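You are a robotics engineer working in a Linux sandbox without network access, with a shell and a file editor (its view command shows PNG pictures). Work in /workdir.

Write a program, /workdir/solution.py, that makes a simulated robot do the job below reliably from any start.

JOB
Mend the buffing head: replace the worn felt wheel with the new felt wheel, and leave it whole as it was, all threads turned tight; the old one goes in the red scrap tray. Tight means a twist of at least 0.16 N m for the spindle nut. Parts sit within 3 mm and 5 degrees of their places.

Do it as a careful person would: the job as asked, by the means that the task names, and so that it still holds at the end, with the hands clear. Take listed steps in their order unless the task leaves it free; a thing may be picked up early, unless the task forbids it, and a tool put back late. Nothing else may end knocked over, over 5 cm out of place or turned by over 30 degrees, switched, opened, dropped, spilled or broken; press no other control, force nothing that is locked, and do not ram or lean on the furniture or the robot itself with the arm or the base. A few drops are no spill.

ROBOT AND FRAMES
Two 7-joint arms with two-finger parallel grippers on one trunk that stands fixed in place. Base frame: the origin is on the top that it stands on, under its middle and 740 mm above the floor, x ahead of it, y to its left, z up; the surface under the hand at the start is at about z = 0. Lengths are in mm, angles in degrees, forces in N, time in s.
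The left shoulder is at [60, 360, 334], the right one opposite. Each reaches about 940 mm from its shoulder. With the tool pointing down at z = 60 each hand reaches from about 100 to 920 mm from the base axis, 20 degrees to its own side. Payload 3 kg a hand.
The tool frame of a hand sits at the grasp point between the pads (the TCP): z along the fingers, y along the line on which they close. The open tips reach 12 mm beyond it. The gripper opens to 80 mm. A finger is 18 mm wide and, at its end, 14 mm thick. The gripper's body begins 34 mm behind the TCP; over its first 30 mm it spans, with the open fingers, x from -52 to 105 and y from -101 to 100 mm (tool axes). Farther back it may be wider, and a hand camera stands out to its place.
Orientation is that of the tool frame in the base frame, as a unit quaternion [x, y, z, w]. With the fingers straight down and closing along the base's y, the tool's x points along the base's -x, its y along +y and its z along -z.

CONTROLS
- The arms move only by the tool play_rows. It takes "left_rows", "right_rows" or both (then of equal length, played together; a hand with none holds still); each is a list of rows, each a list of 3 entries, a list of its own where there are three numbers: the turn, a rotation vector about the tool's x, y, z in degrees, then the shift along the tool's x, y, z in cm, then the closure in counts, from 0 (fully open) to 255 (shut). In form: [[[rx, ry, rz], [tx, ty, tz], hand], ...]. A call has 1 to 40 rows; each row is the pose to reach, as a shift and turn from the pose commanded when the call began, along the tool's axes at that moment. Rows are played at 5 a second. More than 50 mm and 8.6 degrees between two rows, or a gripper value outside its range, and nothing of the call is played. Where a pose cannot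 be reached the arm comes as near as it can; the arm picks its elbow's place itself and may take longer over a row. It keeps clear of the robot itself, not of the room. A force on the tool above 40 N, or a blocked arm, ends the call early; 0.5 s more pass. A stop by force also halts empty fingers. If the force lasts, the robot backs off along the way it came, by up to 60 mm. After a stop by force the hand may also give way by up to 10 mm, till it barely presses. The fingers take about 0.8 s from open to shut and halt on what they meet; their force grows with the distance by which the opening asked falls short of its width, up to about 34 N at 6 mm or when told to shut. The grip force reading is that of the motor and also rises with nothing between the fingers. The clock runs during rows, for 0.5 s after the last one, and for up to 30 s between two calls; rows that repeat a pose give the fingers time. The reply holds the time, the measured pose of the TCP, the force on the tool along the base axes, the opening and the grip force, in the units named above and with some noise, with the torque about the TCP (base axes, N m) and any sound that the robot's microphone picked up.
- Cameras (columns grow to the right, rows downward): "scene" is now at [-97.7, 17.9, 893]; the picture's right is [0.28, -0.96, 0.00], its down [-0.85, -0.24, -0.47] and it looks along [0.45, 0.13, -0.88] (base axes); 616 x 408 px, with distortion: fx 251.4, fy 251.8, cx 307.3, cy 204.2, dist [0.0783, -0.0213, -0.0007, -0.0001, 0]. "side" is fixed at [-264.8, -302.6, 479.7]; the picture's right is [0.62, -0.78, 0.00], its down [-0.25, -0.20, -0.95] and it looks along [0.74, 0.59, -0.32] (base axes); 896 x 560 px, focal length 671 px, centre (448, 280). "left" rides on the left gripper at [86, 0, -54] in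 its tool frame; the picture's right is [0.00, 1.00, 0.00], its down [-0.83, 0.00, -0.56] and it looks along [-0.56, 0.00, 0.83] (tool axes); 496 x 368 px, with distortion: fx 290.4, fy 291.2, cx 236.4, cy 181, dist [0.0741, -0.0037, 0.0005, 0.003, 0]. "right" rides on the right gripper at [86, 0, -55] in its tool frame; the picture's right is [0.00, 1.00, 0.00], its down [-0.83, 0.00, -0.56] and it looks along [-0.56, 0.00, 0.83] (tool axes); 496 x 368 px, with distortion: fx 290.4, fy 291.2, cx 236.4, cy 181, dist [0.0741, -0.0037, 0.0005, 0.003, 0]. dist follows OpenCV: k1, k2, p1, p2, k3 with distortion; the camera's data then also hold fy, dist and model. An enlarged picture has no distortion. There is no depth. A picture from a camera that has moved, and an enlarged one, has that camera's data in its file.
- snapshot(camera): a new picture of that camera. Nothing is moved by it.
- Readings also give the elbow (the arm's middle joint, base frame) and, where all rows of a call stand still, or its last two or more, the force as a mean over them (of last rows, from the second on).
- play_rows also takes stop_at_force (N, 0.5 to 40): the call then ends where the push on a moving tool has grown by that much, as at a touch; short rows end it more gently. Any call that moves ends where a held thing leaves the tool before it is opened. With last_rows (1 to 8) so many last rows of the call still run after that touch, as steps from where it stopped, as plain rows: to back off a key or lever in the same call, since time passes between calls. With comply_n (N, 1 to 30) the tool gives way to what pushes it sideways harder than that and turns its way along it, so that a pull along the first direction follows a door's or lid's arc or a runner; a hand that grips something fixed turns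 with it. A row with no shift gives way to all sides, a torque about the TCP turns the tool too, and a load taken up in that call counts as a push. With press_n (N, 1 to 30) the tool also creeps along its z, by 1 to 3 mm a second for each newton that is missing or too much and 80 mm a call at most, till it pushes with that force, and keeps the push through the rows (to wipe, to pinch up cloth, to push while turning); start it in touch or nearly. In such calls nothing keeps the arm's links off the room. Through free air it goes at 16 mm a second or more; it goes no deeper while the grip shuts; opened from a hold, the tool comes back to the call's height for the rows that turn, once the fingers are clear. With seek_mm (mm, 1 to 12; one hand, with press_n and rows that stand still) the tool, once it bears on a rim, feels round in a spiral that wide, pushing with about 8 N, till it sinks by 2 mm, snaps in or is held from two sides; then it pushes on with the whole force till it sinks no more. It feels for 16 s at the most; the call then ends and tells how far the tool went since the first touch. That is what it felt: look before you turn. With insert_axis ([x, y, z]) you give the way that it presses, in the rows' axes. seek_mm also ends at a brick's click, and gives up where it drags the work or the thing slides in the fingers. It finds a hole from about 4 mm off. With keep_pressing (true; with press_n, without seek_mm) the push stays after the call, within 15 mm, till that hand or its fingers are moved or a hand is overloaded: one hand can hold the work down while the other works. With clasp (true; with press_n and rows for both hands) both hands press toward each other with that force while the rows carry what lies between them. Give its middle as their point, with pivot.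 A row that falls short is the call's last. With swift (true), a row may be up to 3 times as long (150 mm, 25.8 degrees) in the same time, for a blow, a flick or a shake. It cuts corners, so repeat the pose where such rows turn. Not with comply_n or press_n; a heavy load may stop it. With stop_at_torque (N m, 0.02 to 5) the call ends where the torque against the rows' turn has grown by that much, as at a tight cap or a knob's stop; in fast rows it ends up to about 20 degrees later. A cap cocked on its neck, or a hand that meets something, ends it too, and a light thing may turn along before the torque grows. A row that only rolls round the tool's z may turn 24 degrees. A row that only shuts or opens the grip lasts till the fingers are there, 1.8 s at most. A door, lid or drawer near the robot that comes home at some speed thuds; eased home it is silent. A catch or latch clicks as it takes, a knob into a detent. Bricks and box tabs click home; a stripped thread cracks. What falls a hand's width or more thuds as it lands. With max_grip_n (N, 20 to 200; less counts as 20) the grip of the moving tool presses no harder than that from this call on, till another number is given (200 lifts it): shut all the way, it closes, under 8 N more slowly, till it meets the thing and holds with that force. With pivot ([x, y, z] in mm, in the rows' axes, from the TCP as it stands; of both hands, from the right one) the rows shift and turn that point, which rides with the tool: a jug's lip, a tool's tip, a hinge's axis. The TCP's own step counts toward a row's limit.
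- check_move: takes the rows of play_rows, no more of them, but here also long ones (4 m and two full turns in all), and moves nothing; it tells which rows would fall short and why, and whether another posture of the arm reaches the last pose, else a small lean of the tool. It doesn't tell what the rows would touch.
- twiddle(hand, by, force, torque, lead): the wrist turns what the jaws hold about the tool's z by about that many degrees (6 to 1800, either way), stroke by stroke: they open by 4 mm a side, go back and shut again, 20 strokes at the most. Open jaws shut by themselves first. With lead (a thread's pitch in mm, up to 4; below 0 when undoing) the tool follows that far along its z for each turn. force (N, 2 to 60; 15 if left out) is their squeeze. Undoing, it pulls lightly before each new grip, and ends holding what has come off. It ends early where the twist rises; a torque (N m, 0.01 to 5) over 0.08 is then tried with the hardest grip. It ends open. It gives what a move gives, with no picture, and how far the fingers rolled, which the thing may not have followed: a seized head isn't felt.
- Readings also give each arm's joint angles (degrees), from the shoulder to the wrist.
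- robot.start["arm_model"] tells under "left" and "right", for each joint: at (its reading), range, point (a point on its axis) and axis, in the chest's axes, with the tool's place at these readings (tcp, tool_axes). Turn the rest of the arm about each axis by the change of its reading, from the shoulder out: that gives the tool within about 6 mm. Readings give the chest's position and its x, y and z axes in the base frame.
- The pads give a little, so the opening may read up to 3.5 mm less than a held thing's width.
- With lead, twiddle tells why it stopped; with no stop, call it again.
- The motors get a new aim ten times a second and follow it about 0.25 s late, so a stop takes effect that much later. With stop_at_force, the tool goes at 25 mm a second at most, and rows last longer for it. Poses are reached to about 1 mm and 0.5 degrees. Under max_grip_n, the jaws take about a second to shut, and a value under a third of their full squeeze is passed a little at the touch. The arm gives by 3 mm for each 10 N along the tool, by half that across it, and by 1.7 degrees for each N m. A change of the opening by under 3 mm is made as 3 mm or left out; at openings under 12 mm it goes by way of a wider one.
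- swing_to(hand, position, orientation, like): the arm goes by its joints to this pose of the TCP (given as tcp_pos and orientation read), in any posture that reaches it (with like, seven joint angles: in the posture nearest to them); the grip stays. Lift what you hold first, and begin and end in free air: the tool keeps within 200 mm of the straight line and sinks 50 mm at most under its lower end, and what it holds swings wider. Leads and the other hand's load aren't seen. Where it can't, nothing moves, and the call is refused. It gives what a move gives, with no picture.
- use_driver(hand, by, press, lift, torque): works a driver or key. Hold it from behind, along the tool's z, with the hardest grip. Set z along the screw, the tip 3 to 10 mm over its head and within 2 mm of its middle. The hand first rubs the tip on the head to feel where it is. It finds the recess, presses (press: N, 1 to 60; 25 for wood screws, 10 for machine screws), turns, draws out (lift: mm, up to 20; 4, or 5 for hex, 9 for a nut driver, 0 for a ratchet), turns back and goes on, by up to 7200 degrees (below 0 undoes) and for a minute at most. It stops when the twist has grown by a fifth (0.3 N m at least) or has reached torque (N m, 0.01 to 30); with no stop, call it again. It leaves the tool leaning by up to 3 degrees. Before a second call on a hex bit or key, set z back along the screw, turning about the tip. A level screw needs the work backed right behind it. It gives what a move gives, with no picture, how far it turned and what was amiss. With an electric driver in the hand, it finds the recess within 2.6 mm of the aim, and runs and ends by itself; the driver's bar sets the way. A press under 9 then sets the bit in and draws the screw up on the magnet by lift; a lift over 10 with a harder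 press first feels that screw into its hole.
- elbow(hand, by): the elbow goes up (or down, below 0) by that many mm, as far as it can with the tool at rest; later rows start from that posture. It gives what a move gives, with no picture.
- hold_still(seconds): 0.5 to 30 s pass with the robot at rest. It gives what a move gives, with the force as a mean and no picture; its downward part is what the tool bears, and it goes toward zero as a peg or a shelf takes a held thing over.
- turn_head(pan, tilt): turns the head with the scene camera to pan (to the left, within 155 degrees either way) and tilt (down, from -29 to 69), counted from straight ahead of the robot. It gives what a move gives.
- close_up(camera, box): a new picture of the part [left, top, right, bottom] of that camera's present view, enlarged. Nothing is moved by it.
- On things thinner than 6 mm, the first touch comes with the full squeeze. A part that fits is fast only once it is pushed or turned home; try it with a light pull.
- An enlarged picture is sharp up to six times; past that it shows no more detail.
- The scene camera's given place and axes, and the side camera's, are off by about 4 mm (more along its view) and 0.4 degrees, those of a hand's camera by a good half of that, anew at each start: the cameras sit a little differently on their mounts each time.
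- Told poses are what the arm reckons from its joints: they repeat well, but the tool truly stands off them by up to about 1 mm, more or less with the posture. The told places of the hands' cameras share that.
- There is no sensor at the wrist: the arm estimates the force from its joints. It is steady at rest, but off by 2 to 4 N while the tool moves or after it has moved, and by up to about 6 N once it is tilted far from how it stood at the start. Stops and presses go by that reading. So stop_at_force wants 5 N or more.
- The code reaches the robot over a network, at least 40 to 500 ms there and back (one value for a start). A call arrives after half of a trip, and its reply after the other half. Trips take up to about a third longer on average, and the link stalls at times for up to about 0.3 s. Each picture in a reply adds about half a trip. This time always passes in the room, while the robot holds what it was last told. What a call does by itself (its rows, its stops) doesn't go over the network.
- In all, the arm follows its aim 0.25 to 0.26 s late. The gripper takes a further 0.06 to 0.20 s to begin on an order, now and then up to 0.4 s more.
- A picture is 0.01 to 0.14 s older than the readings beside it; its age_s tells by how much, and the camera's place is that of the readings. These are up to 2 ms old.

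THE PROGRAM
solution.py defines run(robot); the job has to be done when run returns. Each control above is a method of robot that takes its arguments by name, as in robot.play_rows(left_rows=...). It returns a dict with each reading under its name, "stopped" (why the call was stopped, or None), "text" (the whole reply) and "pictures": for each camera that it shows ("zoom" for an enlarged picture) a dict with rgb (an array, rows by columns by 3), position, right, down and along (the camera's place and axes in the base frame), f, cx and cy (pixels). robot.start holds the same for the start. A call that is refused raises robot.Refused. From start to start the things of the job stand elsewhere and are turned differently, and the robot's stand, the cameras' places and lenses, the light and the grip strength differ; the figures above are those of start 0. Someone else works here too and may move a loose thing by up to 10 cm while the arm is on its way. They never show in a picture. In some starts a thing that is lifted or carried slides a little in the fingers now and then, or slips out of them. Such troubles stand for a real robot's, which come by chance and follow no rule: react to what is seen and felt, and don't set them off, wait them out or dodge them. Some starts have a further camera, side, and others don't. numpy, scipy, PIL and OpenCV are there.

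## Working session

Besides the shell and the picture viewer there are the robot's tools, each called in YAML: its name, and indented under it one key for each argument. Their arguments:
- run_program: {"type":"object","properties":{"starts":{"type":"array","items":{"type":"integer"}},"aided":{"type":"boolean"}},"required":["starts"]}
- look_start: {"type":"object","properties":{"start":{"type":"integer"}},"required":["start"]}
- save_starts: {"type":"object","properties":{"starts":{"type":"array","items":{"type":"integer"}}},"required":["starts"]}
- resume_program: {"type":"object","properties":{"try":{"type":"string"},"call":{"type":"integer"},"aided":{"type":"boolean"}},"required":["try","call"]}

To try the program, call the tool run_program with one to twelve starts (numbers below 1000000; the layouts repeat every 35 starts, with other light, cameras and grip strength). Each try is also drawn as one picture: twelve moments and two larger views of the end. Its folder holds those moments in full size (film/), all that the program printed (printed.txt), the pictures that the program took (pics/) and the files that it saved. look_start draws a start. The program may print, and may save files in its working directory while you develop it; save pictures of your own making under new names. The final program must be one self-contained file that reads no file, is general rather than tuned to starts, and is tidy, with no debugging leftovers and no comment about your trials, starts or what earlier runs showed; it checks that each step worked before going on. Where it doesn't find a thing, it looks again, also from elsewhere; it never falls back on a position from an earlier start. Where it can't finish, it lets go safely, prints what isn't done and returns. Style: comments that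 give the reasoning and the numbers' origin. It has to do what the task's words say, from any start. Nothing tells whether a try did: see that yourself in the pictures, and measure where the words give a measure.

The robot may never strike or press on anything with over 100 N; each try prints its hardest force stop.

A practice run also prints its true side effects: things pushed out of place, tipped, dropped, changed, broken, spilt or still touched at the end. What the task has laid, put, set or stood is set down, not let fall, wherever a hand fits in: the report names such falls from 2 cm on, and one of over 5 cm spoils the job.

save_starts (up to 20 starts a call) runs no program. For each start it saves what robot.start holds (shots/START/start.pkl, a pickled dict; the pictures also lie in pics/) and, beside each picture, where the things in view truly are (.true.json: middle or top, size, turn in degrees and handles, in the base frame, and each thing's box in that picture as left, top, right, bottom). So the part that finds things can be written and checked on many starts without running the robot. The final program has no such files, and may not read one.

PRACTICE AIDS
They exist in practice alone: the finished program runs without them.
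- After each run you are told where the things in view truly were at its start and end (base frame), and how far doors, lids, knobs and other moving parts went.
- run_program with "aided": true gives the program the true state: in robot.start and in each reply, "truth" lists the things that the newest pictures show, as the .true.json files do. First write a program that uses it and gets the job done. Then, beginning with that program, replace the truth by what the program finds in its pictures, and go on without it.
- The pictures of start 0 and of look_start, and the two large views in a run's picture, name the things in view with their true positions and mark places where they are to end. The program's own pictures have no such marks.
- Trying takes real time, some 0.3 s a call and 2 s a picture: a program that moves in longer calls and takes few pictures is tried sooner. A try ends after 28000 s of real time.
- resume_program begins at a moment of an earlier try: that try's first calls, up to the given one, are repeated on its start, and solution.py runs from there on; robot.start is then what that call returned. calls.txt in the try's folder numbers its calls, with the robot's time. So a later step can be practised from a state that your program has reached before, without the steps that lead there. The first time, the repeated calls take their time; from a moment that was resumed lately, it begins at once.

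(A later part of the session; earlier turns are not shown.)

```bash
cd /workdir && cat src/c_bench.py src/d_arm.py
```

```text
# --------------------------------------------------------------- the bench map

class Bench:
    """What is known to stand where, and which of the bench is bare mat."""

    def __init__(self):
        self.free = np.zeros(GRID.shape[:2], bool)
        self.head = None   # xy of the spindle
        self.tray = None   # xy and turn of the scrap tray
        self.loose = {NEW: None}  # parts lying about: the middle of the underside, if known

    def placed(self):
        return [(part, base) for part, base in self.loose.items() if base is not None]

    def tray_corners(self):
        xy, turn = self.tray
        return cv2.boxPoints((tuple(xy), tuple(TRAY_SIZE), turn))

    def in_tray(self, point):
        return self.tray is not None and cv2.pointPolygonTest(
            self.tray_corners(), tuple(map(float, point[:2])), True) > 10

    def update(self, view):
        """Take in a new picture. Loose things may have been moved since the last one."""
        self.update_tray(view)
        for part in self.loose:
            self.update_part(view, part)

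        solids = [cylinder(base, part.radius, part.height) for part, base in self.placed()]
        if self.head is not None:
            solids += [cylinder(at_height(self.head, 0), *shape) for shape in (HOUSING, STACK)]
        if self.tray is not None:
            solids.append(np.array([at_height(corner, z) for corner in self.tray_corners()
                                    for z in (0, TRAY_RIM)]))
        # Bench that is hidden by a known thing keeps what earlier pictures told of it.
        in_sight = view.from_above(view.clear * (1 - view.silhouette(solids)), 0) > 0.99
        mat = view.from_above(view.mask(["mat"]) * view.clear, 0) > 0.5
        self.free = mat | (self.free & ~in_sight)

    def update_tray(self, view):
        seen = find_tray(view)
        if seen is not None and seen[2]:
            self.tray = seen[:2]

    def update_part(self, view, part):
        score, old = part_score(view, part), self.loose[part]
        if self.head is not None:
            score[distance_map(self.head) < HOUSING[0]] = 0
        if old is not None:
            score[distance_map(old) > 15] *= 0.85  # most likely it has stayed put
        xy, best = peak(score)
        if best > 0.55:
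            self.loose[part] = at_height(xy, TRAY_FLOOR if self.in_tray(xy) else 0)
        elif old is not None and view.share(["mat"], 0, 0, part.radius)[cell_of(old)] > 0.7:
            self.loose[part] = None

    def heights(self, without):
        """Height of what stands on each cell, leaving out one part or the STACK."""
        known = np.zeros(self.free.shape, np.float32)
        explained = self.free.copy()
        rounds = [(part, base, part.radius, base[2] + part.height) for part, base in self.placed()]
        if self.head is not None:
            rounds += [(shape, self.head, *shape) for shape in (FOOT, HOUSING, STACK)]
        for thing, xy, radius, top in rounds:
            distance = distance_map(xy)
            explained |= distance < radius + 8
            if thing is not without:
                known[distance < radius] = np.maximum(known[distance < radius], top)
        if self.tray is not None:
            outline = np.column_stack(cell_of(self.tray_corners())[::-1]).astype(np.int32)
            rim = cv2.polylines(np.zeros_like(known), [outline], True, TRAY_RIM, 2)
            known = np.maximum(known, rim)
            explained |= cv2.dilate(cv2.fillConvexPoly(rim, outline, 1), np.ones((9, 9))) > 0

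        # Anything else is taken to rise like the leaflet, the tallest thing about:
        # at 70 degrees from its outline, up to 270.
        unknown = cv2.morphologyEx((~explained).astype(np.uint8), cv2.MORPH_OPEN, np.ones((3, 3)))
        depth = CELL * cv2.distanceTransform(unknown, cv2.DIST_L2, 3)
        return np.maximum(known, unknown * np.minimum(20 + 2.75 * depth, 270))

    def room(self, without=None):
        """A function that gives the least level distance from sets of points to things."""
        heights = self.heights(without)
        levels = np.arange(0, 300, 10)  # a point passes over what ends 4 under its level
        gaps = CELL * np.array([
            cv2.distanceTransform((heights <= max(level - 4, 0)).astype(np.uint8), cv2.DIST_L2, 3)
            for level in levels]).clip(0, 500)

        def least(points):
            level = np.clip(points[..., 2] // 10, 0, len(levels) - 1).astype(int)
            return gaps[(level, *cell_of(points))].min(-1)
        return least


# -------------------------------------------------------------------- the arms

class Retry(Exception):
    """A step went wrong in a way that a fresh attempt can mend."""


class Joints:
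    """One arm's kinematics, to tell beforehand which hand poses come easily."""

    def __init__(self, start, side):
        model = start["arm_model"][side]
        chest, origin = np.array(start["chest axes"]), np.array(start["chest position"])
        self.at, self.limits = np.array(model["at"]), np.array(model["range"])
        self.points = np.array(model["point"]) @ chest + origin
        self.axes = np.array(model["axis"]) @ chest
        self.tcp = np.array(model["tcp"]) @ chest + origin
        self.tool = (np.array(model["tool_axes"]) @ chest).T
        self.shoulder = self.points[0]
        self.first_sense, self.last_sense = np.sign(self.axes[[0, 6], 2])

    def bearing(self, points):
        """Direction from the shoulder. With the last joint at 0 the hand's yaw equals it."""
        away = np.asarray(points) - self.shoulder
        return np.degrees(np.arctan2(away[..., 1], away[..., 0]))

    def yaw_at(self, points, last_joint):
        """The rough yaw for an angle of the last joint, not wrapped to one turn."""
        return self.bearing(points) + self.last_sense * last_joint

    def forward(self, angles):
        turn, shift = np.eye(3)[None], np.zeros((len(angles), 3))
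        points, axes = [], []
        for point, axis, angle in zip(self.points, self.axes, (angles - self.at).T):
            points.append(turn @ point + shift)
            turn = turn @ Rotation.from_rotvec(np.outer(angle, axis), degrees=True).as_matrix()
            axes.append(turn @ axis)
            shift = points[-1] - turn @ point
        return turn @ self.tcp + shift, turn @ self.tool, np.stack(points, 1), np.stack(axes, 1)

    def solve(self, tcps, yaws, lean):
        """For many poses: degrees left to the nearest joint limit (-1 if out of reach),
        and points along the forearm and wrist. The elbow is kept upright (joint 3 at 0)."""
        bearing, goal = self.bearing(tcps), attitude(yaws, lean)
        angles = np.tile([0.0, 15, 0, 130, 0, 40, 0], (len(tcps), 1))  # a reach to the bench
        angles[:, 0], angles[:, 6] = self.first_sense * bearing, self.last_sense * (yaws - bearing)
        for _ in range(25):  # damped least squares; 300 mm weigh as much as a radian
            tcp, tool, points, axes = self.forward(angles)
            miss = np.hstack([(tcps - tcp) / 300,
                              Rotation.from_matrix(goal @ tool.transpose(0, 2, 1)).as_rotvec()])
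            slope = np.dstack([np.cross(axes, tcp[:, None] - points) / 300, axes])
            slope[:, 2] = 0
            step = slope @ np.linalg.solve(slope.transpose(0, 2, 1) @ slope + 1e-3 * np.eye(6),
                                           miss[..., None])
            angles = np.clip(angles + np.degrees(step[..., 0]).clip(-20, 20), *self.limits.T)
        margin = np.minimum(angles - self.limits[:, 0], self.limits[:, 1] - angles).min(1)
        forearm = np.linspace(points[:, 3], points[:, 5], 6, axis=1)[:, 3:]
        return (np.where(np.linalg.norm(miss, axis=1) < 0.005, margin, -1),
                np.hstack([forearm, points[:, 6:]]))


class Arm:
    """One arm with its hand and camera. A pose is the TCP, a yaw and a lean."""

    def __init__(self, robot, side):
        self.robot, self.side = robot, side
        self.joints = Joints(robot.start, side)
        self.closure = 0
        self.load = None  # the part in the jaws
        self.read(robot.start)
        picture = robot.start["pictures"][side]
        self.camera_error = camera_error(picture, self.tcp, self.axes)
        # The part of the picture that shows a held part: 100 px are 37 mm there.
        u, v = View(picture).pixels(self.tcp).astype(int).tolist()
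        self.jaws_box = [u - 110, v - 105, u + 110, picture["rgb"].shape[0]]

    def read(self, reply):
        side = self.side
        self.tcp = np.array(reply[side + "_tcp_pos"])
        self.axes = Rotation.from_quat(reply[side + "_orientation"]).as_matrix()
        self.force = np.array(reply[side + "_force"])
        self.opening = reply[side + "_gripper_width"]
        self.angles = np.array(reply[side + "_joint angles"])
        self.lean = np.degrees(np.arctan2(self.axes[2, 0], -self.axes[2, 2]))
        # Yaw is counted on through whole turns, so that a move never winds the wrist
        # the short way round into its stop.
        yaw = np.degrees(np.arctan2(-self.axes[0, 1], self.axes[1, 1]))
        self.yaw = yaw + 360 * round((self.joints.yaw_at(self.tcp, self.angles[6]) - yaw) / 360)
        return reply

    def holds(self, part):
        """The pads give, so a held part reads up to 3.5 under its width."""
        return -4.5 < self.opening - 2 * part.radius < 1.5

    def play(self, rows, **stops):
        reply = self.read(self.robot.play_rows(**{self.side + "_rows": rows}, **stops))
        if self.load and not self.holds(self.load):
            raise Retry("it has left the jaws")
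        return reply

    def move(self, tcp, yaw=None, lean=None, step=40.0, guard=None):
        """Go straight to a pose in rows of 'step' mm; True if it was reached.

        With a guard (N) the move is slow and ends at a touch. Rows are reckoned from
        the measured pose, so each move also takes out the last one's small error.
        """
        start = np.array([self.yaw, self.lean])
        turn = np.array([self.yaw if yaw is None else yaw, self.lean if lean is None else lean]) - start
        shift = self.axes.T @ (tcp - self.tcp)
        roll = Rotation.from_matrix(attitude(*start).T @ self.axes).as_rotvec()
        count = int(max(np.linalg.norm(shift) / step,
                        (np.linalg.norm(turn) + np.degrees(np.linalg.norm(roll))) / 8)) + 1
        rows = []
        for part in np.arange(1, count + 1) / count:
            axes = attitude(*(start + part * turn)) @ Rotation.from_rotvec((1 - part) * roll).as_matrix()
            rows.append([Rotation.from_matrix(self.axes.T @ axes).as_rotvec(degrees=True).tolist(),
                         (part * shift / 10).tolist(), self.closure])
        if self.play(rows[:40], **({"stop_at_force": guard} if guard else {}))["stopped"]:
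            return False
        if count > 40:
            return self.move(tcp, *(start + turn), step, guard)
        return np.linalg.norm(tcp - self.tcp) < 8

    def set_jaws(self, opening):
        self.closure = round(255 * (1 - min(opening, 80) / 80))
        self.load = None
        self.play([[[0, 0, 0], [0, 0, 0], self.closure]] * 2)

    def grip(self, part):
        self.set_jaws(0)
        if not self.holds(part):
            raise Retry(f"the jaws shut to {self.opening:.0f} mm, which isn't its width")
        self.load = part

    def release(self, part):
        self.set_jaws(2 * part.radius + 14)

    def twiddle(self, **turn):
        """Turn the nut. The jaws end open, or shut on it if it has come off."""
        reply = self.read(self.robot.twiddle(hand=self.side, force=30, **turn))
        self.closure = 255 if self.holds(NUT) else round(255 * (1 - self.opening / 80))
        return reply

    def view(self, picture):
        view = View(picture, self.axes @ self.camera_error)
        view.clear -= view.silhouette(
            [self.tcp + finger @ self.axes.T for finger in finger_outlines(self.opening)])
        return view

    def snapshot(self):
        view = self.view(self.robot.snapshot(camera=self.side)["pictures"][self.side])
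        if self.load:
            below = self.tcp - (self.load.height + 6) * UP
            view.clear *= 1 - view.silhouette([cylinder(below, self.load.radius + 4, self.load.height + 10)])
        return view

    def jaws_close_up(self):
        return self.view(self.robot.close_up(camera=self.side, box=self.jaws_box)["pictures"]["zoom"])
```

```bash
cd /workdir && cat src/e_job.py; cat dev.py src/dev.py 2>/dev/null
```

```text
# --------------------------------------------------------------------- the job

TRAVEL = 215.0    # TCP height at which a held part passes 20 over the spindle's tip
OVER_ALL = 300.0  # and at which the fingers pass over the leaflet
TRAY_LEAN = 28.0  # at 38 the plug box behind the palm would land on the tray's rim
ATTEMPTS = 6      # for each step
# Where a hand goes to look down on the bench, the two main places first.
LOOKOUTS = (("left", (400, 330)), ("right", (330, -40)), ("left", (330, 120)),
            ("left", (400, 520)), ("right", (400, -200)), ("right", (280, 160)))
X_AND_Y = np.eye(3)[:2]
WRIST = np.vstack([circle(58, 0, 8), circle(42, -42, 8), [[0, 0, -60]]])  # a joint's housing


def grip_point(part, base, yaw, lean):
    """The TCP for a grip on a part whose underside has its middle at 'base'.

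    The fingers' lowest corner stays 2 above what the part lies on. A leaning hand
    stands 2 back, which puts the middle of its pads on the part's diameter.
    """
    tilt = np.radians(lean)
    return base + (12 * np.cos(tilt) + 9 * np.sin(tilt) + 2) * UP + 2 * lean / LEAN * heading(yaw)


def hand_points(tcps, yaws, leans, opening):
    """Points on the hand's outside, for many poses."""
    outline = np.vstack([HAND_BODY, *finger_outlines(min(opening, 80))])
    return tcps[:, None] + outline @ attitude(yaws, leans).transpose(0, 2, 1)


class Job:
    def __init__(self, robot):
        self.robot = robot
        self.arms = {side: Arm(robot, side) for side in ("left", "right")}
        self.arm = self.arms["left"]  # the one at work; the other stands aside
        self.bench = Bench()
        # An arm's told pose is off by up to 1 with its posture. So each keeps one yaw
        # at the spindle, and its own measure of where the spindle stands.
        self.spindle_yaw, self.axis = {}, {}

    # ---- getting about

    def use(self, side):
        for other in self.arms.values():
            if other.side != side:
                self.stand_aside(other)
        self.arm = self.arms[side]

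    def stand_aside(self, arm):
        shoulder = arm.joints.shoulder
        rest = np.array([shoulder[0] + 330, shoulder[1] + np.sign(shoulder[1]) * 130, 400])
        if np.linalg.norm(arm.tcp - rest) > 20:
            self.travel(rest, 0, 0, arm)

    def travel(self, tcp, yaw, lean, arm=None):
        """Rise as far as the things on the way ask, then cross to a pose at TRAVEL or above."""
        arm = arm or self.arm
        room, along = self.bench.room(), np.linspace(0, 1, 25)
        for level in (TRAVEL, 255, OVER_ALL):
            ends = [at_height(end, max(end[2], level)) for end in (arm.tcp, tcp)]
            path = hand_points(np.linspace(*ends, len(along)), arm.yaw + along * (yaw - arm.yaw),
                               arm.lean + along * (lean - arm.lean), 80)
            if room(path).min() > 15:
                break
        if ends[0][2] > arm.tcp[2] + 3:
            arm.move(ends[0])
        if not arm.move(ends[1], yaw, lean):
            raise Retry("the hand didn't get where it was sent")
        if ends[1][2] > tcp[2]:
            arm.move(tcp)

    def rise(self):
        self.arm.move(at_height(self.arm.tcp, max(self.arm.tcp[2], TRAVEL)), step=25)

    def rate(self, side, lean, part, bases, without):
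        """For a grip at each of these places: the best yaw and its merit (-inf if none will do).

        Room round the hand and travel left in the joints count alike, up to 25 of each.
        """
        joints, room = self.arms[side].joints, self.bench.room(without)
        rolls = np.arange(joints.limits[6, 0] + 29, joints.limits[6, 1] - 20, 15)
        yaws = joints.yaw_at(bases[:, None], rolls)
        tcps = grip_point(part, bases[:, None], yaws, lean).reshape(-1, 3)
        gap = room(hand_points(tcps, yaws.ravel(), lean, 2 * part.radius + 20))
        merit = np.full(len(tcps), -np.inf)
        roomy = gap > 7
        if roomy.any():
            low, turns = tcps[roomy], yaws.ravel()[roomy]
            margin, wrists = joints.solve(low, turns, lean)
            high = np.column_stack([low[:, :2], np.full(len(low), TRAVEL)])
            margin = np.minimum(margin, joints.solve(high, turns, lean)[0])
            gap = np.minimum(gap[roomy], room((wrists[:, :, None] + WRIST).reshape(len(low), -1, 3)))
            merit[roomy] = np.where((margin > 4) & (gap > 7),
                                    np.minimum(gap, 25) + np.minimum(margin, 25), -np.inf)
        merit = merit.reshape(yaws.shape) - 0.03 * np.abs(rolls)
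        return yaws[np.arange(len(bases)), merit.argmax(1)], merit.max(1)

    def grip_yaw(self, side, lean, part, base, without):
        yaws, merit = self.rate(side, lean, part, base[None], without)
        return yaws[0] if merit[0] > -np.inf else None

    # ---- looking

    def look(self):
        view = self.arm.snapshot()
        self.bench.update(view)
        return view

    def look_from(self, side, xy):
        self.use(side)
        self.travel(at_height(xy, 330), 0, 35)
        return self.look()

    def survey(self):
        """Find the head, the tray and the new wheel, and map the free bench."""
        scene = View(self.robot.start["pictures"]["scene"])
        self.bench.head = find_head(scene)
        self.bench.update(scene)
        for count, lookout in enumerate(LOOKOUTS, 1):
            head = find_head(self.look_from(*lookout))
            if head is not None:
                self.bench.head = head
            missing = [name for name, place in (("head", self.bench.head), ("tray", self.bench.tray),
                                                (NEW.name, self.bench.loose[NEW])) if place is None]
            if count >= 2 and not missing:
                return
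        raise Stuck("not found: " + ", ".join(missing))

    def find(self, part):
        """Where a loose part lies. If that isn't known, look for it from one place after another."""
        for lookout in sorted(LOOKOUTS, key=lambda each: np.linalg.norm(self.arm.tcp[:2] - each[1])):
            if self.bench.loose.setdefault(part) is None:
                self.look_from(*lookout)
        if self.bench.loose[part] is None:
            raise Retry("it is nowhere to be seen")
        return self.bench.loose[part]

    def shows(self, view, part, top):
        """Whether a top face of this part's colour shows there."""
        face = top + np.array([circle(r) for r in np.linspace(7.5, part.radius - 1.5, 4)])
        seen = view.sample(view.clear, face)
        return (view.sample(view.mask([part.colour]), face) * seen).sum() > 0.5 * max(seen.sum(), 30)

    def pose_in_jaws(self, part):
        """The middle of the held part's top face, and its pitch about the closing line."""
        arm = self.arm
        top = arm.tcp - grip_point(part, -part.height * UP, arm.yaw, arm.lean)
        closing = arm.axes[:, 1]
        top, pitch, _ = fit_rings(arm.jaws_close_up(), part, top, [heading(arm.yaw), UP, closing],
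                                  [7, 8, 0], closing, 18)
        return top, pitch

    # ---- on the bench

    def pick(self, part, side, lean):
        """Take a part from the bench. It is looked at again from above and from close by."""
        base = self.find(part)
        yaw = self.grip_yaw(side, lean, part, base, part)
        self.use(side)
        arm = self.arm
        arm.set_jaws(2 * part.radius + 20)
        self.travel(at_height(base, TRAVEL), yaw, lean)
        self.look()
        seen = self.bench.loose[part]
        if seen is None or np.linalg.norm(seen - base) > 10:
            return  # it has been moved, so the grip is planned anew
        arm.move(grip_point(part, seen, yaw, lean) + 40 * UP, yaw, lean, step=30)
        view = arm.snapshot()
        top, _, _ = fit_rings(view, part, seen + part.height * UP, X_AND_Y, [7, 7])
        if not self.shows(view, part, top):
            self.rise()
            self.look()
            return
        tcp = grip_point(part, top - part.height * UP, yaw, lean)
        if not (arm.move(tcp + 20 * UP, yaw, lean, step=10, guard=10)
                and arm.move(tcp, yaw, lean, step=5, guard=10)):
            raise Retry("the fingers met something on the way down")
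        arm.grip(part)
        del self.bench.loose[part]
        self.bench.free |= distance_map(top) < part.radius + 10
        self.rise()

    def fetch(self, part, side, lean):
        """Get a loose part into this hand. If it lies awkwardly, another grip moves it first."""
        for _ in range(ATTEMPTS):
            base = self.find(part)
            grips = [(side, lean), *itertools.product(self.arms, (0, 20, LEAN))]
            grip = next((grip for grip in grips
                         if self.grip_yaw(*grip, part, base, part) is not None), None)
            if grip is None:
                self.look_from("left" if base[1] > 100 else "right", base[:2] + [35, 0])
                continue
            self.pick(part, *grip)
            if self.arm.load:
                if grip == (side, lean):
                    return
                self.park(part, side, lean)
        raise Stuck("no hand gets at it")

    def set_down(self, part, base, lean):
        """Lower the held part till it touches, and only then let go."""
        arm, yaw = self.arm, self.arm.yaw
        tcp = grip_point(part, base, yaw, lean)
        arm.move(tcp + 45 * UP, yaw, lean, step=30)
        arm.move(tcp - 5 * UP, step=5, guard=6)
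        if arm.tcp[2] > tcp[2] + 17:  # more than a slide or a tilt in the jaws can explain
            raise Retry("something is in the way under it")
        arm.release(part)
        self.bench.loose[part] = base
        self.rise()
        self.look()

    def park(self, part, next_side, next_lean):
        """Set the held part on free bench where the given grip can take it up again."""
        arm = self.arm
        lean = arm.lean
        for _ in range(ATTEMPTS):
            spots = np.insert(GRID[::12, ::12].reshape(-1, 2), 2, 0, axis=1)
            space = self.bench.room()(spots[:, None]) - part.radius
            # Away from the other parts, which need room for a leaning hand, yet a short carry.
            apart = np.min([np.linalg.norm(spots - base, axis=1) for _, base in self.bench.placed()]
                           + [np.full(len(spots), 130)], 0)
            worth = 0.5 * apart + 0.5 * np.minimum(space, 45) - 0.08 * np.linalg.norm(
                spots[:, :2] - self.bench.head, axis=1)
            order = [i for i in np.argsort(-worth)
                     if space[i] > 18 and not self.bench.in_tray(spots[i])][:150]
            if not order:
                break
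            yaws, merit = self.rate(arm.side, lean, part, spots[order], None)
            if next_side != arm.side or abs(next_lean - lean) > 5:
                merit = np.minimum(merit, self.rate(next_side, next_lean, part, spots[order], None)[1])
            best = (merit + worth[order]).argmax()
            if merit[best] == -np.inf:
                break
            spot, yaw = spots[order[best]], yaws[best]
            self.travel(at_height(spot, TRAVEL), yaw, lean)
            self.look()
            room = self.bench.room()
            hand = hand_points(grip_point(part, spot, yaw, lean)[None], [yaw], lean, 2 * part.radius + 14)
            if room(spot[None]) > part.radius + 8 and room(hand)[0] > 4:
                return self.set_down(part, spot, lean)
        raise Stuck("there is no free place to put it")

    def tray_plan(self):
        """How to set a wheel into the tray: the hand, its lean, the spot and the yaw.

        A tray close to the left shoulder is in reach at its far end only, or of the right hand.
        """
        xy, turn = self.bench.tray
        offsets = block(np.linspace(-20, 20, 5), (-10, 0, 10), (0,))
        spots = at_height(xy, TRAY_FLOOR) + Rotation.from_euler("z", turn, degrees=True).apply(offsets)
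        for side, lean in (("left", TRAY_LEAN), ("right", 0), ("right", TRAY_LEAN)):
            yaws, merit = self.rate(side, lean, WORN, spots + 3 * UP, WORN)
            best = (merit - 0.15 * np.linalg.norm(offsets, axis=1)).argmax()
            if merit[best] > -np.inf:
                return side, lean, spots[best], yaws[best]
        raise Stuck("no hand reaches into the tray")

    def scrap(self):
        """Take the held wheel to the tray, or to where the hand for that can get it."""
        for _ in range(ATTEMPTS):
            side, lean, spot, yaw = self.tray_plan()
            if side != self.arm.side or abs(lean - self.arm.lean) > 15:
                return self.park(WORN, side, lean)
            # Stop 90 short, so that the wheel doesn't hide the tray from the camera.
            before = self.bench.tray[0]
            self.travel(at_height(spot + 90 * heading(yaw) * (lean > 0), TRAVEL), yaw, lean)
            self.look()
            if np.linalg.norm(self.bench.tray[0] - before) < 5:
                self.travel(at_height(spot, TRAVEL), yaw, lean)
                return self.set_down(WORN, spot, lean)
        raise Stuck("the tray doesn't stay put")

    # ---- at the spindle

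    def over_spindle(self, part):
        side = part.side
        self.use(side)
        if side not in self.axis:
            lowest = WORN if part.lean else MOP
            self.spindle_yaw[side] = self.grip_yaw(
                side, part.lean, lowest, at_height(self.bench.head, lowest.seat), STACK)
            if self.spindle_yaw[side] is None:
                raise Stuck(f"the {side} hand has no room at the spindle")
        yaw = self.spindle_yaw[side]
        tcp = grip_point(part, at_height(self.axis.get(side, self.bench.head), 0), yaw, part.lean)
        self.travel(at_height(tcp, TRAVEL), yaw, part.lean)

    def seen_on_spindle(self, part):
        """The middle of the part's underside if it is uppermost on the spindle, else None."""
        self.over_spindle(part)
        self.arm.set_jaws(2 * part.radius + 20)
        view = self.arm.snapshot()
        if part.side not in self.axis:
            home = at_height(self.bench.head, part.seat + part.height)
            top, _, _ = fit_rings(view, part, home, X_AND_Y, [12, 12])
            if not self.shows(view, part, top):
                raise Retry("it isn't to be seen on the spindle")
            self.axis[part.side] = self.bench.head = top[:2]
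        else:
            midway = at_height(self.axis[part.side], (part.seat + TIP) / 2 + part.height)
            top, _, _ = fit_rings(view, part, midway, [UP], [(TIP - part.seat) / 2 + 2])
        return top - part.height * UP if self.shows(view, part, top) else None

    def reach_round(self, part, base):
        """Bring the open jaws down round a part on the spindle."""
        arm, yaw = self.arm, self.spindle_yaw[part.side]
        if base[2] < part.seat + 4:  # heights seen from above are rough; its seat is exact
            base = at_height(base, max(part.seat, base[2] if part is NUT else 0))
        tcp = grip_point(part, base, yaw, part.lean)
        for above in (20, 0):
            if not arm.move(tcp + above * UP, yaw, part.lean, step=5, guard=10):
                raise Retry("the fingers met something on the way down")

    def slide(self, z):
        """Run the held part along the spindle to this TCP height. True if it got within 3.

        Where it binds, the chamfers push it toward the axis: ease off and follow that push.
        """
        arm = self.arm
        goal = at_height(arm.tcp, z)
        sense, unloaded = np.sign(z - arm.tcp[2]), arm.force
        for guard in (8, 9, 11, 13, 16):
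            if arm.move(goal + sense * UP, step=5, guard=guard) or sense * (z - arm.tcp[2]) < 3:
                return True
            push = at_height(arm.force - unloaded, 0)
            goal = at_height(arm.tcp + push / max(np.linalg.norm(push), 3), z)
            arm.move(at_height(goal, arm.tcp[2] - 2 * sense), step=5)
        return False

    def unscrew(self, base):
        """Undo the nut till it is in the jaws. One call makes 2.5 of the 6 turns."""
        arm = self.arm
        for _ in range(ATTEMPTS):
            self.reach_round(NUT, base)
            arm.twiddle(by=-1800, lead=-PITCH)
            if arm.holds(NUT):
                arm.load = NUT
                return
            base = self.seen_on_spindle(NUT)
            if base is None:
                raise Retry("it is no longer on the spindle")
        raise Stuck("it doesn't come off")

    def tighten(self):
        """Run the nut down till the twist stops it on its seat.

        0.27 N m leaves room over the 0.16 asked for the reading's noise of 0.07.
        """
        arm, stopped = self.arm, False
        for _ in range(ATTEMPTS):
            reply = arm.twiddle(by=1800, lead=PITCH, torque=0.27)
            arm.load = None
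            stopped = "twist" in (reply["stopped"] or "")
            base = self.seen_on_spindle(NUT)
            if base is None:
                raise Retry("it is no longer on the spindle")
            if stopped and base[2] < NUT.seat + 1:
                return
            self.reach_round(NUT, base)
        raise Stuck("it doesn't run down to its seat")

    # ---- the steps. Each starts with empty hands and looks for itself where its part is.

    def take_off(self, part):
        if self.bench.loose.get(part) is None:
            base = self.seen_on_spindle(part)
            if base is not None:
                self.bench.loose.pop(part, None)
                if part is NUT:
                    self.unscrew(base)
                else:
                    self.reach_round(part, base)
                    self.arm.grip(part)
                if not self.slide(TRAVEL - 10):
                    raise Stuck("it sticks on the spindle")
                if part is WORN:
                    self.scrap()
                else:
                    self.park(part, part.side, part.lean)
        self.find(part)

    def put_in_tray(self, part):
        if not self.bench.in_tray(self.find(part)):
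            self.fetch(part, *self.tray_plan()[:2])
            self.scrap()
            if not self.bench.in_tray(self.find(part)):
                raise Retry("it isn't seen in the tray")

    def put_on(self, part):
        base = None if self.bench.loose.get(part) is not None else self.seen_on_spindle(part)
        if base is None:
            self.fetch(part, part.side, part.lean)
            self.thread(part)
        else:
            self.bench.loose.pop(part, None)
            self.reach_round(part, base)
            self.arm.grip(part)
            if part is not NUT and not self.slide(self.arm.tcp[2] - base[2] + part.seat - 2):
                raise Stuck("it sticks on the spindle")
        if part is NUT:
            return self.tighten()
        self.arm.release(part)
        base = self.seen_on_spindle(part)
        if base is None or base[2] > part.seat + 4:
            raise Retry("it isn't seen on its seat")

    def thread(self, part):
        """Bring the held part over the spindle, as it truly sits in the jaws, and down."""
        self.over_spindle(part)
        arm, yaw = self.arm, self.spindle_yaw[part.side]
        top, pitch = self.pose_in_jaws(part)
        if abs(pitch) > 5:
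            raise Retry("it has tipped in the jaws")
        lean = arm.lean - pitch
        level = attitude(yaw, lean) @ arm.axes.T
        held = level @ (top - arm.tcp) - part.height * UP  # from the TCP to its underside
        axis = self.axis[part.side]
        for above in (9, 3):  # the joints have 0.7 of play, which stays put once they run one way
            arm.move(at_height(axis, TIP + above) - held, yaw, lean, step=5)
        # The nut only sinks as far as the thread's first turn, 7 under the tip.
        seat = TIP - 7 if part is NUT else part.seat
        if not self.slide(seat - held[2] - 1):
            arm.move(at_height(arm.tcp, TRAVEL), step=5, guard=20)
            raise Retry("it doesn't go down the spindle")

    def step(self, action, part):
        for _ in range(ATTEMPTS):
            try:
                return action(part)
            except Retry as trouble:
                print(f"{part.name}: {trouble}; trying again")
                self.free_hand(part)
        raise Stuck("too many attempts failed")

    def free_hand(self, part):
        """After a mishap: set down what is still held, and get the hand up and clear."""
        arm = self.arm
        if arm.load and arm.holds(arm.load):
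            try:
                self.rise()
                return self.park(arm.load, part.side, part.lean)
            except Retry:
                return self.free_hand(part)
        arm.set_jaws(2 * part.radius + 20)
        self.rise()


def run(robot):
    job = Job(robot)
    steps = [(job.take_off, part) for part in (NUT, FLANGE, MOP, COLLAR, WORN)]
    steps += [(job.put_in_tray, WORN)]
    steps += [(job.put_on, part) for part in (NEW, COLLAR, MOP, FLANGE, NUT)]
    job.survey()
    for action, part in steps:
        job.step(action, part)
    job.stand_aside(job.arm)


# ===== development logging (not part of the final program) =====
import functools, time as _t
def _r(x):
    if isinstance(x, np.ndarray): return np.round(x,1).tolist() if x.size<8 else '[..]'
    if isinstance(x, (float,np.floating)): return round(float(x),2)
    if isinstance(x, Part): return x.name.split()[0] if 'wheel' in x.name else x.name.split()[-1]
    if isinstance(x, (tuple,list)): return [_r(y) for y in x]
    if isinstance(x, dict): return {k:_r(v) for k,v in x.items() if k in ('stopped','fingers rolled','strokes','t')}
    if isinstance(x, View): return 'V'
    return x
_st={'n':0,'t':0,'truth':None,'pic':None}
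class _Robot:
    def __init__(s,r): s._r=r; s.start=r.start; s.Refused=r.Refused
    def __getattr__(s,k):
        f=getattr(s._r,k)
        def g(**kw):
            rep=f(**kw); _st['n']+=1; _st['t']=rep.get('t',_st['t'])
            if rep.get('pictures'):
                _st['truth']=rep.get('truth'); _st['pic']=_st['n']
            if rep.get('stopped'): print('      #%d STOP %s'%(_st['n'],rep['stopped'][:150]))
            for l in rep['text'].split('\n'):
                if any(w in l for w in('sound','heard','reach','short')) and not l.startswith('stopped'): print('      #%d TEXT %s'%(_st['n'],l[:200]))
            return rep
        return g
def _tr(name):
    for x in _st['truth'] or []:
        if x['name']==name: return (x.get('centre'),x.get('tilt'))
    return ''
def _wrap(cls,name,post=None,pre=False):
    f=getattr(cls,name)
    @functools.wraps(f)
    def g(s,*a,**k):
        if pre: print('#%d t=%.0f %s %s'%(_st['n'],_st['t'],name,_r(a)))
        r=f(s,*a,**k)
        if post: print('   #%d %s'%(_st['n'],post(s,r,a,k)))
        return r
    setattr(cls,name,g)
_wrap(Arm,'move',lambda s,r,a,k:'  %s move %s -> err %s yaw %.1f lean %.1f F %s w %.1f %s %s'%(s.side[0],_r(a[0]),_r(s.tcp-a[0]),s.yaw,s.lean,_r(s.force),s.opening,'' if r else 'SHORT',np.round(s.angles).astype(int).tolist() if 'step' not in k else ''))
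_wrap(Arm,'grip',lambda s,r,a,k:'grip w %.1f F %s tcp %s'%(s.opening,_r(s.force),_r(s.tcp)))
_wrap(Arm,'twiddle',lambda s,r,a,k:'twiddle %s %s tcp %s w %.1f J %s'%(k,_r(r),_r(s.tcp),s.opening,np.round(s.angles).astype(int).tolist()))
_wrap(Job,'look',lambda s,r,a,k:'look: tray %s %s'%(_r(s.bench.tray),{_r(p):_r(b) for p,b in s.bench.loose.items()}))
for _n in('take_off','put_on','put_in_tray','park','pick','scrap','thread','tighten','unscrew','free_hand','look_from','slide'): _wrap(Job,_n,pre=True)
_fit=fit_rings
def fit_rings(view,part,top,shifts,*a):
    r=_fit(view,part,top,shifts,*a)
    print('   #%d FIT %s dof%d from %s -> %s pitch %.1f contrast %.2f shows %s | truth %s'%(_st['n'],_r(part),len(shifts),_r(top),_r(r[0]),r[1],r[2],Job.shows(None,view,part,r[0]),_tr(part.name)))
    return r
_run=run
def run(robot):
    _run(_Robot(robot))
    print('END t=%.0f calls=%d'%(_st['t'],_st['n']))
```

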